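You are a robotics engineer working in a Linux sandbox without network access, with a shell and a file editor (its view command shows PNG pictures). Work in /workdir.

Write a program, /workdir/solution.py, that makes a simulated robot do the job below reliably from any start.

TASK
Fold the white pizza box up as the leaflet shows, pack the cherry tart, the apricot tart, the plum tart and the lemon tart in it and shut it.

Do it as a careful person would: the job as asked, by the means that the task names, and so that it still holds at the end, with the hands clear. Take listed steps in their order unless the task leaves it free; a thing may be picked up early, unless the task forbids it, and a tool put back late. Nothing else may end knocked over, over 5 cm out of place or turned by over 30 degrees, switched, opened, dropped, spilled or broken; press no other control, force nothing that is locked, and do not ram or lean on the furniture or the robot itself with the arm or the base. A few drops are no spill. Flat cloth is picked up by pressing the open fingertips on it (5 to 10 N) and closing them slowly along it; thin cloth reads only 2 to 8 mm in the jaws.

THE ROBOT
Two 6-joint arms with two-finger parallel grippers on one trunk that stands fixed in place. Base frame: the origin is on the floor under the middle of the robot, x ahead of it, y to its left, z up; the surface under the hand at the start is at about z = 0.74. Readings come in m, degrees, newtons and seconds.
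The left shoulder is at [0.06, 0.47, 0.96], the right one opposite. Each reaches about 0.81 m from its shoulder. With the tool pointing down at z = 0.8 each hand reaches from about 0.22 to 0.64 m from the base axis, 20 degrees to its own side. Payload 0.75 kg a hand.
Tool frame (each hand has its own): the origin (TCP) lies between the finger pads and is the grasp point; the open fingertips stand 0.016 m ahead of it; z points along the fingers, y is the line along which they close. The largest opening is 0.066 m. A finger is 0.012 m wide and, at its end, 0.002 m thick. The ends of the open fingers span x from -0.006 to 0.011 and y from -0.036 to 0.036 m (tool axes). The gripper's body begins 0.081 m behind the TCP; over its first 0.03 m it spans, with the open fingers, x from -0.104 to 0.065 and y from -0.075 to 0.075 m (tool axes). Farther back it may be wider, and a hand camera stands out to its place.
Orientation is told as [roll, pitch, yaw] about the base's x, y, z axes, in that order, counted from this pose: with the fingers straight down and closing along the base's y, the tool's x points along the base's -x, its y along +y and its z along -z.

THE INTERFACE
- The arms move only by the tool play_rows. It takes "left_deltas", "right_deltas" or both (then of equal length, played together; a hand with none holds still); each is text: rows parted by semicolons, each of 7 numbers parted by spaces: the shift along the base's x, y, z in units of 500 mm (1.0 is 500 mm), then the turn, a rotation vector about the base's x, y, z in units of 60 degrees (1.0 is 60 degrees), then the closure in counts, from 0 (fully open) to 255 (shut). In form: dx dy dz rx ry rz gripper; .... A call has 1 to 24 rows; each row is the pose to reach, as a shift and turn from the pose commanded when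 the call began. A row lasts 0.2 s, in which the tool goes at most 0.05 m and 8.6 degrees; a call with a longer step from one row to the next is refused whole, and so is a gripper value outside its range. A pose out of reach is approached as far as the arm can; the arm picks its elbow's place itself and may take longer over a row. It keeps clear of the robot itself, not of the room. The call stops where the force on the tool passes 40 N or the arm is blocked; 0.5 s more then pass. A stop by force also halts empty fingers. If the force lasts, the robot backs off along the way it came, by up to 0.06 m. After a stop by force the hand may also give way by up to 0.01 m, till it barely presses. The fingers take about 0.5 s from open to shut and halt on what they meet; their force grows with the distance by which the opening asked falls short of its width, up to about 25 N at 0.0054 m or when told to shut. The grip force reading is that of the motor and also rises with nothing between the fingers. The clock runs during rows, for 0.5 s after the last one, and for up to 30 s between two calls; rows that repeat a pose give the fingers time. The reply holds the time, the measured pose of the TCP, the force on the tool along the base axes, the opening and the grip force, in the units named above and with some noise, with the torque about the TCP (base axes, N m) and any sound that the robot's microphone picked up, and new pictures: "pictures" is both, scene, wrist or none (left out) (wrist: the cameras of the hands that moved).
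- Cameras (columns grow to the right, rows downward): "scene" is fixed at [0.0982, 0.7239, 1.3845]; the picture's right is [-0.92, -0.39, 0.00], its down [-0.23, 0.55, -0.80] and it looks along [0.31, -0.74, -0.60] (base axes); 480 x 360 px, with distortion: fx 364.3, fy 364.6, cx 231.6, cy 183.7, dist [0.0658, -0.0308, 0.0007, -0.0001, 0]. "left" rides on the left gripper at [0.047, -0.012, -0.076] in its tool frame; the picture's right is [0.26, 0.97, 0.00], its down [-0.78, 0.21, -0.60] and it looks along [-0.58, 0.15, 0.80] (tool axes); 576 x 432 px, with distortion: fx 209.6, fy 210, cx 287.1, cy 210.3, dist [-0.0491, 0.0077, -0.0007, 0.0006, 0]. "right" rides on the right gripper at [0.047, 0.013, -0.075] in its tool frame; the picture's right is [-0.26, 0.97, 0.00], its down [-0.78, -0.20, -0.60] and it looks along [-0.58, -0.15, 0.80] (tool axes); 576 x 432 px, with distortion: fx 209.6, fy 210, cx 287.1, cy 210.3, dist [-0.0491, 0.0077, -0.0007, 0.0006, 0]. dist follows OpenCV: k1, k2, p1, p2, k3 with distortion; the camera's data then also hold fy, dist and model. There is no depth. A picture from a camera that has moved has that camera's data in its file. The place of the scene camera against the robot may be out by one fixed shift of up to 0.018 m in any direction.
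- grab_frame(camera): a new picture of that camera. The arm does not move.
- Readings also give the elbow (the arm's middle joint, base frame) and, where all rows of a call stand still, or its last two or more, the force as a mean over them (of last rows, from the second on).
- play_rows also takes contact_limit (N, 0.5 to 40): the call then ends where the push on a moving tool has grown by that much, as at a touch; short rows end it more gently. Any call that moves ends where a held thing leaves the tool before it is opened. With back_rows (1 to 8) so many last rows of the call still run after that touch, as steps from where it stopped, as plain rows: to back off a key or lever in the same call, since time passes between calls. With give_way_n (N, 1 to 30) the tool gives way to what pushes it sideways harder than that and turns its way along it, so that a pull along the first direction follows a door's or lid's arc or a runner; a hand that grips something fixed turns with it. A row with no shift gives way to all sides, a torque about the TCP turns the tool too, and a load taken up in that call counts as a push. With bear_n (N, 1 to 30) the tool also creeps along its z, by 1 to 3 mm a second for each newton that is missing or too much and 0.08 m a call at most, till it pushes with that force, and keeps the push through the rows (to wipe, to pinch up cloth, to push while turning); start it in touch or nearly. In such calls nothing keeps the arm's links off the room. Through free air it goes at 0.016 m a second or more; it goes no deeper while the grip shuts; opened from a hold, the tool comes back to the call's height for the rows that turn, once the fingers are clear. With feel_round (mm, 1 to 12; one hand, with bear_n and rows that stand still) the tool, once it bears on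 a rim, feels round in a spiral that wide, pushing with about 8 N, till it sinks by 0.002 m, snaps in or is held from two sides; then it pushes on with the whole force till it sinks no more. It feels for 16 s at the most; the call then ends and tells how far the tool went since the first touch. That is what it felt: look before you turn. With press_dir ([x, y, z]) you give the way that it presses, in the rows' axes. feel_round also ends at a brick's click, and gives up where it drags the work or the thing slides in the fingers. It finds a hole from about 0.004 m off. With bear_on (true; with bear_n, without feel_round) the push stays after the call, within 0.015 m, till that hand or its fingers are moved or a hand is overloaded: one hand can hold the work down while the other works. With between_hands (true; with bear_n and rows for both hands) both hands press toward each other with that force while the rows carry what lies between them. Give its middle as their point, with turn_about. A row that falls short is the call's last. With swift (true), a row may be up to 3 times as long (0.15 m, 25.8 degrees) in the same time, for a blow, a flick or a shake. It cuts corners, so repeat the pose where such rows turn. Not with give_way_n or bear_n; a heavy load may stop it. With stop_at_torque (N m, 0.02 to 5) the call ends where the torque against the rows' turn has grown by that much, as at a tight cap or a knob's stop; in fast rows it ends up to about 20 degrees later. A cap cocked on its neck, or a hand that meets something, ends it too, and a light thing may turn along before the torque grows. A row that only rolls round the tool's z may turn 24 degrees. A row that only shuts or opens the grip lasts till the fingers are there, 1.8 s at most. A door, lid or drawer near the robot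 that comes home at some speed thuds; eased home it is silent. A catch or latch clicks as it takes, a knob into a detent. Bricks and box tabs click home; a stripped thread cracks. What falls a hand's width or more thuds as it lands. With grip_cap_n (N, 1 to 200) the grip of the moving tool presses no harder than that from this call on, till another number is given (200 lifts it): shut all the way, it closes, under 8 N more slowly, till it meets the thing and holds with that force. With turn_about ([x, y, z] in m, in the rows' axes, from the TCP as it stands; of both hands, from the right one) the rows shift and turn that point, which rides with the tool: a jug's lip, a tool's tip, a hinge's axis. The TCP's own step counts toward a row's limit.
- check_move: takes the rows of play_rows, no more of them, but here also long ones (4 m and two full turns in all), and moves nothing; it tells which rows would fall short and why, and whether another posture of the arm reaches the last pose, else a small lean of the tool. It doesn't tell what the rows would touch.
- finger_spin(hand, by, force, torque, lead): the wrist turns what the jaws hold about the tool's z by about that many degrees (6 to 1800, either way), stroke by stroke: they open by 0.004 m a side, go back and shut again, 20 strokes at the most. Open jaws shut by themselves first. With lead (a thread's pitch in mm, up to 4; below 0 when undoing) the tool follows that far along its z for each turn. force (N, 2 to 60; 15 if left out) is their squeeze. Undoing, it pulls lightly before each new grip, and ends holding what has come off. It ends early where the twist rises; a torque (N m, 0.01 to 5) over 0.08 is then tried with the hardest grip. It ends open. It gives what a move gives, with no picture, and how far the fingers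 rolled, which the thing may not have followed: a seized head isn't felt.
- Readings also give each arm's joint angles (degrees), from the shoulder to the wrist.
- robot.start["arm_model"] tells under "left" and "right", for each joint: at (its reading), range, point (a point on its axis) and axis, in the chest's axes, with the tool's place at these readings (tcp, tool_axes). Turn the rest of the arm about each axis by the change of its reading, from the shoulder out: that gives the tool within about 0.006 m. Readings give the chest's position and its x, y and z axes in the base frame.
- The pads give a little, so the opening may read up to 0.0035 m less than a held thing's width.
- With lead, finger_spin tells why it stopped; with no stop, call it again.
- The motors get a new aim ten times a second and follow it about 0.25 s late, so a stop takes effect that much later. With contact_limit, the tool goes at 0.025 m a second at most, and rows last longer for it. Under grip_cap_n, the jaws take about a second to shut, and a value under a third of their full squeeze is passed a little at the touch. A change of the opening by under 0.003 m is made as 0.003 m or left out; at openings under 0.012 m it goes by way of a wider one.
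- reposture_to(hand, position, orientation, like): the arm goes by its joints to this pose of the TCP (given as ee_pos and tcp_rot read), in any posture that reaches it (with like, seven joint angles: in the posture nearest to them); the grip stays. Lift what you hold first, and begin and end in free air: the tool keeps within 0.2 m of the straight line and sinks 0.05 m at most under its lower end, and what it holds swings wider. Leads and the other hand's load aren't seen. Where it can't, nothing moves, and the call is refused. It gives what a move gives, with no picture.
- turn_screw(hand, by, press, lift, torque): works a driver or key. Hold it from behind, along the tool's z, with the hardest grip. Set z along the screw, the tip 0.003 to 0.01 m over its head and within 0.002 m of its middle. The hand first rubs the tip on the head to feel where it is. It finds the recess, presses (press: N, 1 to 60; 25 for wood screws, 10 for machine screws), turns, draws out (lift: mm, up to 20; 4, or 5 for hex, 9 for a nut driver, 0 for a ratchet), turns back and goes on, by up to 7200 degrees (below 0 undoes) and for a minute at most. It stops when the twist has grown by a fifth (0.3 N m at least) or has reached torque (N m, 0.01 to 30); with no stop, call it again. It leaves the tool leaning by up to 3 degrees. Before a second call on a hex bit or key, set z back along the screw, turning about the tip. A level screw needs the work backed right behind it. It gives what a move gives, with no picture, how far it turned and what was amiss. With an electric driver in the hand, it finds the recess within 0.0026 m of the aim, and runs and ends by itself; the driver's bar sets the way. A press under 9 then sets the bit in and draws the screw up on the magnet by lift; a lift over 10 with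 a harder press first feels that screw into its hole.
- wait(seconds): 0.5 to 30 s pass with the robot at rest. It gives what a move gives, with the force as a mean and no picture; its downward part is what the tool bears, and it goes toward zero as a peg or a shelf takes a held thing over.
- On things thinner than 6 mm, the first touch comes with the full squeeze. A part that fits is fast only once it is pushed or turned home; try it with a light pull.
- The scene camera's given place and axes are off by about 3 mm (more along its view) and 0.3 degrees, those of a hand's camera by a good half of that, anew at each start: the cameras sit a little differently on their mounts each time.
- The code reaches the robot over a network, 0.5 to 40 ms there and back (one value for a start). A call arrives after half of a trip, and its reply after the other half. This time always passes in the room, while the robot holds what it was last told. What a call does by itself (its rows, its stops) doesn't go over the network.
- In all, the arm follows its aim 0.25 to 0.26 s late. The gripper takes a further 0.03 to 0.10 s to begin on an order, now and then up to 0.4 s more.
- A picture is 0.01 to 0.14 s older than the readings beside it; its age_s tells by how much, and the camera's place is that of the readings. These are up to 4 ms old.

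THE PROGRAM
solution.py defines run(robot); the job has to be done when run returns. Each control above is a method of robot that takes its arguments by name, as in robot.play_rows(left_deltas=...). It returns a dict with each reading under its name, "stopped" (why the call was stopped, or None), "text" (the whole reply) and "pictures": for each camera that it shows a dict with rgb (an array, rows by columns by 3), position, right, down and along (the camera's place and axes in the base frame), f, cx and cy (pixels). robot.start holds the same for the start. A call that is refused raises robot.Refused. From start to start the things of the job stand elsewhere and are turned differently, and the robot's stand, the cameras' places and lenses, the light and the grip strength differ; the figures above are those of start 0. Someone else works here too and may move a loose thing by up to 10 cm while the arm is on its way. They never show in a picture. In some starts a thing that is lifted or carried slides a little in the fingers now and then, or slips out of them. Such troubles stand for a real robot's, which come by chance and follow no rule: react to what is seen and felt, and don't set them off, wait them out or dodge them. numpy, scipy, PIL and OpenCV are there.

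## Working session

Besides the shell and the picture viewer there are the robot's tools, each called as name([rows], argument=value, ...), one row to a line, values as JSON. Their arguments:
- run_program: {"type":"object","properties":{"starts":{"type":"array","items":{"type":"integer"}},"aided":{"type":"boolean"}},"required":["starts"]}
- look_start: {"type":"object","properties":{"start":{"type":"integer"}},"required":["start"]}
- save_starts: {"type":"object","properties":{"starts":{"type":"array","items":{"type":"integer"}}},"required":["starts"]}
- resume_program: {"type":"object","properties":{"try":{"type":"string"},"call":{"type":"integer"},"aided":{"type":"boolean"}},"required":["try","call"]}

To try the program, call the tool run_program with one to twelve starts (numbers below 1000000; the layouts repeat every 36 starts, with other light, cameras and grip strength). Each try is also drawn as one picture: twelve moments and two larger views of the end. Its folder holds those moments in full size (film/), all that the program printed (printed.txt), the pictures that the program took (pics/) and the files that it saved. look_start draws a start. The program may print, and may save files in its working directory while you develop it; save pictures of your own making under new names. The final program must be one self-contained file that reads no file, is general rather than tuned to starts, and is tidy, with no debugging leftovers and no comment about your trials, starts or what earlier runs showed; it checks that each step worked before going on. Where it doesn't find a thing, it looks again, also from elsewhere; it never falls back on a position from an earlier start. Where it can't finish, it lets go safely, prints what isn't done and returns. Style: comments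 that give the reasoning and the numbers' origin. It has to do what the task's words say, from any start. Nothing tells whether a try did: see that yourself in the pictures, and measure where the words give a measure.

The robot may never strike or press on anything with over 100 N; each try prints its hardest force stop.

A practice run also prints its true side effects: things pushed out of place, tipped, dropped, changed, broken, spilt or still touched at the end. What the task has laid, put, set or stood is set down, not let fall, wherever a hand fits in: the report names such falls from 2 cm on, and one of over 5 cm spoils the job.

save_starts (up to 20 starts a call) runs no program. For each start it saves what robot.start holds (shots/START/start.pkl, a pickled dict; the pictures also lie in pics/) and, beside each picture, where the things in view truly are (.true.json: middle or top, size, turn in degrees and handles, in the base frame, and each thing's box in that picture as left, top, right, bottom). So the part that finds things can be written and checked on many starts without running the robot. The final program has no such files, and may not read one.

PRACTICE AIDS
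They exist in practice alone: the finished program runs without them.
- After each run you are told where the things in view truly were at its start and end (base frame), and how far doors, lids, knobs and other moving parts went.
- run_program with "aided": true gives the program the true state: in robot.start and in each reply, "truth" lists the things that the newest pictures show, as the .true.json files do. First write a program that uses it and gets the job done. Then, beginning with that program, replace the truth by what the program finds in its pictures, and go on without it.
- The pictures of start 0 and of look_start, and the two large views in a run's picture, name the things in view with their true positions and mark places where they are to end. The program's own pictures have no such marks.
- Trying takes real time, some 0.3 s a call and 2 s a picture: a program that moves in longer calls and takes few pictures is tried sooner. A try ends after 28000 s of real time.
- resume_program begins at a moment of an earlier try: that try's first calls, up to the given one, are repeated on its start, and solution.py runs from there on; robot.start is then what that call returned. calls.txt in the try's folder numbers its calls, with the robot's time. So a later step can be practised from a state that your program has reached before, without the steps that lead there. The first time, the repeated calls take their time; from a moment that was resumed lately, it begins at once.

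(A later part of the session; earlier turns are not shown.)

```bash
cd /workdir; ls; ls src runs w
```

```text
__pycache__
mk.sh
pics
runs
shots
solution.py
src
start0
w
runs:
003_start0
004_start0
005_start0
005_start14
005_start18
006_start0
007_start1
007_start2
008_start22
009_start22
010_start22
011_start22
012_start22
013_start22
014_start22
015_start22
016_start22
017_start22
018_start22
019_start22
020_start22
021_start22
022_start8
023_start8
024_start8
025_start8
026_start8
027_start8
028_start8
029_start8
030_start8

src:
a_arm.py
b_box.py
c_see.py
d_move.py
e1.py
e10.py
e11.py
e12.py
e13.py
e14.py
e15.py
e16.py
e2.py
e3.py
e4.py
e5.py
e6.py
e7.py
e8.py
e9.py
lib0.py
x_common.py
z_dbg.py

w:
a.png
b.png
cal.pkl
cam.py
crop.py
dbgview.py
dump.py
err.py
err2.py
fing.py
fit0.py
fit1.py
geo.py
k.py
k2.py
lag.py
lag2.py
left.png
o.txt
off.py
rect.py
right.png
s0_left.png
s0_right.png
s0_scene.png
s14_scene.png
s18_scene.png
scenes0.png
scenes1.png
scenes2.png
stiff.py
stiff2.py
t1.py
tile.py
tips.py
top.py
```

```bash
cd /workdir; cat mk.sh; cat src/a_arm.py src/b_box.py src/d_move.py
```

```text
#!/bin/bash
cd /workdir; cat src/[a-d]_*.py src/z_dbg.py src/x_common.py "$@" > solution.py && python3 -m py_compile solution.py
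import numpy as np
import cv2
from scipy.ndimage import gaussian_filter1d, map_coordinates
from scipy.spatial.transform import Rotation

MM = 0.001
DEG = np.pi / 180
UP = np.array([0.0, 0.0, 1.0])
HANDS = ("left", "right")
TABLE = 0.74                            # height of the work surface
DOWNWARD = np.diag([-1.0, 1.0, -1.0])   # tool axes at roll = pitch = yaw = 0
JOINTS = [0, 1, 3, 4, 5, 6]             # the third of the seven readings is a dummy


def unit(v):
    return np.asarray(v, float) / np.linalg.norm(v)


def skew(v):
    return np.array([[0, -v[2], v[1]], [v[2], 0, -v[0]], [-v[1], v[0], 0]])


def turn(v):
    """Rotation matrix of a rotation vector."""
    angle = np.sqrt(v[0] ** 2 + v[1] ** 2 + v[2] ** 2)
    k = skew(v) / max(angle, 1e-12)
    return np.eye(3) + np.sin(angle) * k + (1 - np.cos(angle)) * k @ k


def turn_of(R):
    return Rotation.from_matrix(R).as_rotvec()


def tool_axes(reading):
    return Rotation.from_euler("xyz", reading, degrees=True).as_matrix() @ DOWNWARD


class Chain:
    """Kinematics of one arm; joint angles are in radians."""

    def __init__(self, model, chest):
        self.axis = [unit(model["axis"][j]) for j in JOINTS]
        self.point = [np.add(model["point"][j], chest) for j in JOINTS]
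        self.zero = np.radians(model["at"])[JOINTS]
        self.limits = np.radians(model["range"])[JOINTS]
        self.tcp = np.add(model["tcp"], chest)
        self.tool = Rotation.from_matrix(np.transpose(model["tool_axes"])).as_matrix()

    def forward(self, q):
        """TCP, tool axes, and each joint's axis and place."""
        R, t, axes, points = np.eye(3), np.zeros(3), [], []
        for axis, point, angle in zip(self.axis, self.point, q - self.zero):
            axes.append(R @ axis)
            points.append(R @ point + t)
            R = R @ turn(axis * angle)
            t = points[-1] - R @ point
        return R @ self.tcp + t, R @ self.tool, np.array(axes), np.array(points)

    def inverse(self, p, R, q):
        """Joint angles near q for a pose, and by how much they miss it (m)."""
        q = np.array(q, float)
        for _ in range(40):
            p1, R1, axes, points = self.forward(q)
            error = np.r_[p - p1, 0.2 * turn_of(R @ R1.T)]
            if np.abs(error).max() < 2e-6:
                break
            J = np.vstack([np.cross(axes, p1 - points).T, 0.2 * axes.T])
            step = np.linalg.solve(J.T @ J + 1e-6 * np.eye(6), J.T @ error)
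            q = np.clip(q + step / max(1.0, np.abs(step).max() / 0.3), *self.limits.T)
        return q, np.linalg.norm(error)


TIP = np.array([4.5, 0.0, 16.0]) * MM   # middle of the fingertips in the tool frame
FULL_WIDTH = 0.066
SOFTNESS = np.array([0.3, 0.27, 0.16, 0.7, 0.5, 1.0]) * DEG     # of the joints, per N m; measured

# What is learnt about each arm from the pictures, with the spread expected beforehand:
# joint zero errors, shift and turn of its foot, shift and turn of its camera on the hand,
# and flex of the joints under the hand's weight (per metre of lever).
ZERO, FOOT_SHIFT, FOOT_TURN = slice(0, 6), slice(6, 9), slice(9, 12)
EYE_SHIFT, EYE_TURN, FLEX = slice(12, 15), slice(15, 18), slice(18, 24)
ARM_SPREAD = np.r_[np.array([1, 1, 1, 2.5, 2, 3.5]) * DEG, [5 * MM] * 3, [0.5 * DEG] * 3,
                   [1.8 * MM] * 3, [0.2 * DEG] * 3, np.array([0.01, 2, 2, 8, 5, 0.01]) * DEG]


def levers(p, R, axes, points):
    """Lever of the hand's weight (0.12 m behind the TCP) about each joint."""
    return np.einsum("ij,ij->i", np.cross(p - 0.12 * R[:, 2] - points, -UP), axes)


class Arm:
    """One arm: its readings, and the map between them and the true pose of the hand."""

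    def __init__(self, name, start, errors):
        self.name = name
        self.chain = Chain(start["arm_model"][name], start["chest position"])
        self.errors = errors            # view into the estimator's state
        self.read(start)
        self.goal = self.q.copy()       # joint angles last aimed at
        self.sent = self.chain.forward(self.q)[:2]      # pose last commanded
        self.way = np.zeros(6)          # direction in which each joint last turned
        self.trim = np.zeros((2, 6))    # learnt extra lead per direction and joint
        self.opening = self.width       # opening last asked for
        self.push = np.zeros(3)         # force last asked of the fingertips

    def read(self, reply):
        self.reading = np.array(reply[self.name + "_ee_pos"]), tool_axes(reply[self.name + "_tcp_rot"])
        near = np.radians(reply[self.name + "_joint angles"])[JOINTS]
        self.q = self.chain.inverse(*self.reading, near)[0]
        self.width = reply[self.name + "_width"]

    def true_pose(self, q, slack=0.0):
        """Like Chain.forward, with the learnt errors applied."""
        e, foot = self.errors, self.chain.point[0]
        p, R, axes, points = self.chain.forward(q + e[ZERO] + slack + e[FLEX] * levers(*self.chain.forward(q)))
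        T = turn(e[FOOT_TURN])
        shift = foot + e[FOOT_SHIFT]
        return T @ (p - foot) + shift, T @ R, axes @ T.T, (points - foot) @ T.T + shift

    def tip_pose(self, q=None):
        p, R = self.true_pose(self.q if q is None else q)[:2]
        return p + R @ TIP, R

    def joints_for(self, tip, R, near):
        """Readings at which the fingertips truly are at this pose, and the miss (m)."""
        e, foot = self.errors, self.chain.point[0]
        T = turn(e[FOOT_TURN]).T
        q, miss = self.chain.inverse(T @ (tip - R @ TIP - foot - e[FOOT_SHIFT]) + foot, T @ R, near + e[ZERO])
        return q - e[ZERO] - e[FLEX] * levers(*self.chain.forward(q - e[ZERO])), miss

    def lead(self, q, way):
        """How far the command must lie beyond q for the joints to arrive at q.

        A soft joint sags under the hand's weight and trails by its friction, which at the
        shoulder grows with the load. The figures are measured, in degrees.
        """
        lever = levers(*self.chain.forward(q))
        sag = np.array([0, 3.05, 1.1, 6, 2, 0]) * lever
        friction = np.array([0.18, 0.5 + 1.4 * abs(lever[1]), 0.45, 0.2, 0.2, 0.2])
        trim = self.trim.mean(0) + way * (self.trim[1] - self.trim[0]) / 2
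        return (way * friction - sag) * DEG + trim

    def give(self, q, push):
        """How far the joints give way when the fingertips push with this force."""
        p, R, axes, points = self.chain.forward(q)
        return SOFTNESS * (np.cross(axes, p + R @ TIP - points) @ push)


# ---------------------------------------------------------------------------------------------
# The box. Its frame lies in the middle of the floor, half way through the card, with y toward
# the lid. All figures are millimetres measured on the flat blank; "+" and "-" name the two
# halves along x.

CARD = 2.8 * MM
SIDES = (-1, 1)


def strip(half, y0, y1):
    return [(-half, y0), (half, y0), (half, y1), (-half, y1)]


def make_panels():
    """name -> (parent, point on the hinge, hinge axis, convex outline)."""
    panels = {
        "floor": (None, (0, 0), (1, 0), strip(91.5, -96.6, 96.6)),
        "front": ("floor", (0, -96.6), (-1, 0), strip(91.5, -144.6, -96.6)),
        "top": ("front", (0, -144.6), (-1, 0), strip(88.5, -151.4, -144.6)),
        "inner": ("top", (0, -151.4), (-1, 0), [(-87, -199), (87, -199), (88.4, -151.4), (-88.4, -151.4)]),
        "back": ("floor", (0, 96.6), (1, 0), strip(91.5, 96.6, 144.6)),
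        "lid": ("back", (0, 144.6), (1, 0), strip(86.9, 144.6, 327.4)),
        "flap": ("lid", (0, 327.4), (1, 0), [(-82, 327.4), (82, 327.4), (72, 367), (-72, 367)]),
    }
    for s in SIDES:
        def mirrored(points):
            return [(s * x, y) for x, y in points][::s]
        side = named("side", s)
        panels[side] = ("floor", (s * 91.5, 0), (0, -s), mirrored(
            [(91.5, -93.2), (139.5, -93.2), (139.5, 93.2), (91.5, 93.2)]))
        panels[named("front ear", s)] = (side, (0, -93.2), (-1, 0), mirrored(
            [(94, -154), (129.5, -154), (137.8, -132), (137.8, -93.2), (94, -93.2)]))
        panels[named("back ear", s)] = (side, (0, 93.2), (1, 0), mirrored(
            [(94, 93.2), (138, 93.2), (138, 127), (128.6, 147.2), (94, 147.2)]))
        panels[named("wing", s)] = ("lid", (s * 86.9, 0), (0, -s), mirrored(
            [(86.9, 149), (99, 153), (112, 166.5), (127, 193.5), (127, 304.3), (86.9, 321)]))
    return {name: (parent, np.r_[point, 0] * MM, np.r_[axis, 0.0], np.array(outline) * MM)
            for name, (parent, point, axis, outline) in panels.items()}


def named(part, s):
    return part + ("+" if s > 0 else "-")


PANELS = make_panels()
NAMES = list(PANELS)


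def lineage(name):
    return [] if name == "floor" else lineage(PANELS[name][0]) + [name]


def panel_frames(R, origin, angles):
    """name -> (R, t) that carries a point of the flat blank to its place; angles by NAMES."""
    frames = {"floor": (R, origin)}
    for name, angle in zip(NAMES[1:], angles[1:]):
        parent, point, axis, _ = PANELS[name]
        Rp, tp = frames[parent]
        Rc = Rp @ turn(axis * angle)
        frames[name] = Rc, tp + Rp @ point - Rc @ point
    return frames


def outline_edges(outline):
    """Start, direction, outward normal and length of each edge of an anticlockwise outline."""
    step = np.roll(outline, -1, 0) - outline
    length = np.linalg.norm(step, axis=1)
    along = step / length[:, None]
    return outline, along, along[:, ::-1] * [1, -1], length


EDGES = {name: outline_edges(PANELS[name][3]) for name in NAMES}


def on_hinge(name, point):
    _, origin, axis, _ = PANELS[name]
    return name != "floor" and abs(np.cross(axis, np.r_[point, 0] - origin)[2]) < 0.1 * MM


def make_marks():
    """Points along the lines that show in a picture: (panel, point, outward normal, kind)."""
    marks = []
    for k, name in enumerate(NAMES[1:], 1):
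        children = [c for c in NAMES if PANELS[c][0] == name]
        for start, along, out, length in zip(*EDGES[name]):
            middle = start + along * length / 2
            if length < 15 * MM or any(on_hinge(c, middle) for c in children):
                continue
            kind = HINGE if on_hinge(name, middle) else CUT
            for t in np.linspace(4 * MM, length - 4 * MM, max(2, int(length / (5.5 * MM)))):
                point = start + along * t
                if name == "inner" and out[1] < -0.9:       # two tabs stand out by 3 mm
                    if min(abs(abs(point[0]) - x * MM) for x in (33.5, 67.5)) < 3 * MM:
                        continue
                    point = point + out * 3 * MM * (33.5 * MM < abs(point[0]) < 67.5 * MM)
                marks.append((k, *point, 0, *out, 0, kind))
    for x in np.arange(38, 66, 4.5):                        # the two slots in the floor
        marks += [(0, s * x * MM, -89.8 * MM, 0, 0, 1, 0, SLOT) for s in SIDES]
    marks = np.array(marks)
    return marks[:, 0].astype(int), marks[:, 1:4], marks[:, 4:7], marks[:, 7].astype(int)


CUT, HINGE, SLOT = range(3)
MARK_PANEL, MARK_POINT, MARK_OUT, MARK_KIND = make_marks()
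MOVED_BY = np.array([[hinge in lineage(name) for hinge in NAMES] for name in NAMES])


def first_hit(frames, eye, points):
    """Panel that the ray from eye through each point meets first (-1: none), and how far off."""
    rays = points - eye
    rays = rays / np.linalg.norm(rays, axis=1)[:, None]
    which, reach = np.full(len(rays), -1), np.full(len(rays), np.inf)
    for k, name in enumerate(NAMES):
        R, t = frames[name]
        origin, local = R.T @ (eye - t), rays @ R
        far = -origin[2] / np.where(np.abs(local[:, 2]) < 1e-6, 1e-6, local[:, 2])
        start, _, out, _ = EDGES[name]
        outside = ((origin[:2] + far[:, None] * local[:, :2]) @ out.T - (start * out).sum(1)).max(1)
        hit = (far > 0) & (far < reach) & (outside < 0)
        which[hit], reach[hit] = k, far[hit]
    return which, reach


# ---------------------------------------------------------------------------------------------
# Moving. Paths are laid out for the true fingertips, turned into joint angles, and sent with
# the lead that the soft joints need.

class Halted(Exception):
    """A call ended early: by force, by a blocked arm or by a row out of reach."""


def frame(z, y):
    """Tool axes with z as given and y as near to the given one as can be."""
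    z = unit(z)
    y = unit(y - z * np.dot(y, z))
    return np.column_stack([np.cross(y, z), y, z])


def counts(opening):
    """Closure for an opening; measured to be linear within a millimetre."""
    return int(np.clip(round(255 * (1 - opening / FULL_WIDTH)), 0, 255))


def between(a, b, t):
    return a[0] + (b[0] - a[0]) * t, turn(turn_of(b[1] @ a[1].T) * t) @ a[1]


def steps_apart(a, b, stride, swing):
    return max(np.linalg.norm(b[0] - a[0]) / stride, np.linalg.norm(turn_of(b[1] @ a[1].T)) / swing)


class Rig:
    def __init__(self, robot):
        self.robot = robot
        self.world = World(robot.start)
        self.arms = self.world.arms

    def take(self, reply):
        for arm in self.arms.values():
            arm.read(reply)
        return reply

    def jump(self, hand, q):
        """Go by the joints through free air; afterwards the commanded pose is known exactly."""
        arm = self.arms[hand]
        way = np.clip((q - arm.q) / (0.3 * DEG), -1, 1)
        p, R = arm.chain.forward(q + arm.lead(q, way))[:2]
        angles = Rotation.from_matrix(R @ DOWNWARD).as_euler("xyz", degrees=True)
        self.take(self.robot.reposture_to(hand=hand, position=p.tolist(), orientation=angles.tolist(),
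                                          like=np.degrees(np.insert(q, 2, 0)).tolist()))
        arm.goal, arm.way, arm.sent = q, way, (p, R)

    def play(self, tracks, glide=1.0, **options):
        """tracks: hand -> one (joint angles, opening) a row; the shorter track waits at its end.

        Each joint is led by its friction (times glide) while it turns. The lead is taken back
        at the end, so that a hand at rest presses with just what its lag is worth.
        """
        length = max(map(len, tracks.values()))
        rows = {hand: [] for hand in tracks}
        for hand in tracks:
            self.arms[hand].way = np.zeros(6)
        goals = {hand: self.arms[hand].goal for hand in tracks}
        for i in range(length + 2):
            targets = {}
            for hand, track in tracks.items():
                arm = self.arms[hand]
                before = arm.goal + arm.give(arm.goal, arm.push)
                arm.goal, arm.opening, arm.push = track[min(i, len(track) - 1)]
                q = arm.goal + arm.give(arm.goal, arm.push)
                moving = np.abs(arm.goal - goals[hand]) > 0.05 * DEG
                arm.way = np.clip(arm.way + np.where(moving, arm.goal - goals[hand], q - before) / (0.1 * DEG), -1, 1)
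                goals[hand] = arm.goal
                last = rows[hand][-1][0] if rows[hand] else arm.sent
                targets[hand] = last, arm.chain.forward(q + arm.lead(q, arm.way * glide * (i <= len(track))))[:2]
            parts = int(max(steps_apart(a, b, 0.048, 8.3 * DEG) for a, b in targets.values())) + 1
            for hand, (a, b) in targets.items():
                rows[hand] += [(between(a, b, k / parts), counts(self.arms[hand].opening)) for k in range(1, parts + 1)]
        length = max(map(len, rows.values()))
        for first in range(0, length, 24):
            texts = {}
            for hand in rows:
                arm, chunk = self.arms[hand], rows[hand][first:first + 24]
                texts[hand + "_deltas"] = "; ".join(
                    " ".join(f"{v:.6f}" for v in np.r_[(p - arm.sent[0]) / 0.5, turn_of(R @ arm.sent[1].T) / (60 * DEG)])
                    + f" {closure}" for (p, R), closure in chunk)
                arm.sent = chunk[-1][0]
            reply = self.take(self.robot.play_rows(**texts, **options))
            if reply["stopped"] or "out of reach" in reply["text"]:
                raise Halted(reply["stopped"] or "out of reach")
        return reply

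    def track(self, hand, path, stride):
        """Rows along straight lines through the poses (tip, axes[, opening]) of a path."""
        arm = self.arms[hand]
        q, opening, push, rows = arm.goal, arm.opening, arm.push, []
        last = arm.tip_pose(q)
        for pose in path:
            opening = pose[2] if len(pose) > 2 else opening
            change = (pose[3] if len(pose) > 3 else 0) - push
            parts = int(max(steps_apart(last, pose, stride, min(6 * DEG, stride * 12)), np.linalg.norm(change) / 6)) + 1
            for k in range(1, parts + 1):
                q, miss = arm.joints_for(*between(last, pose, k / parts), q)
                if miss > 1 * MM:
                    raise Halted("a pose is out of reach")
                rows.append((q, opening, push + change * k / parts))
            last, push = pose, push + change
        return rows

    def move(self, stride=0.03, left=None, right=None, **options):
        paths = {"left": left, "right": right}
        return self.play({hand: self.track(hand, path, stride) for hand, path in paths.items() if path}, **options)

    def learn(self, hand):
        """In free air: take what the joints fell short by into their lead."""
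        arm = self.arms[hand]
        short = np.clip(arm.goal - arm.q, -0.6 * DEG, 0.6 * DEG)
        arm.trim += 0.7 * short * np.array([1 - arm.way, 1 + arm.way]) / 2
        arm.goal = arm.q.copy()

    def look(self, *cameras, play=0.3):
        views = [self.world.view(name, self.robot.grab_frame(camera=name)["pictures"][name]) for name in cameras]
        return self.world.update(views, play), views
```

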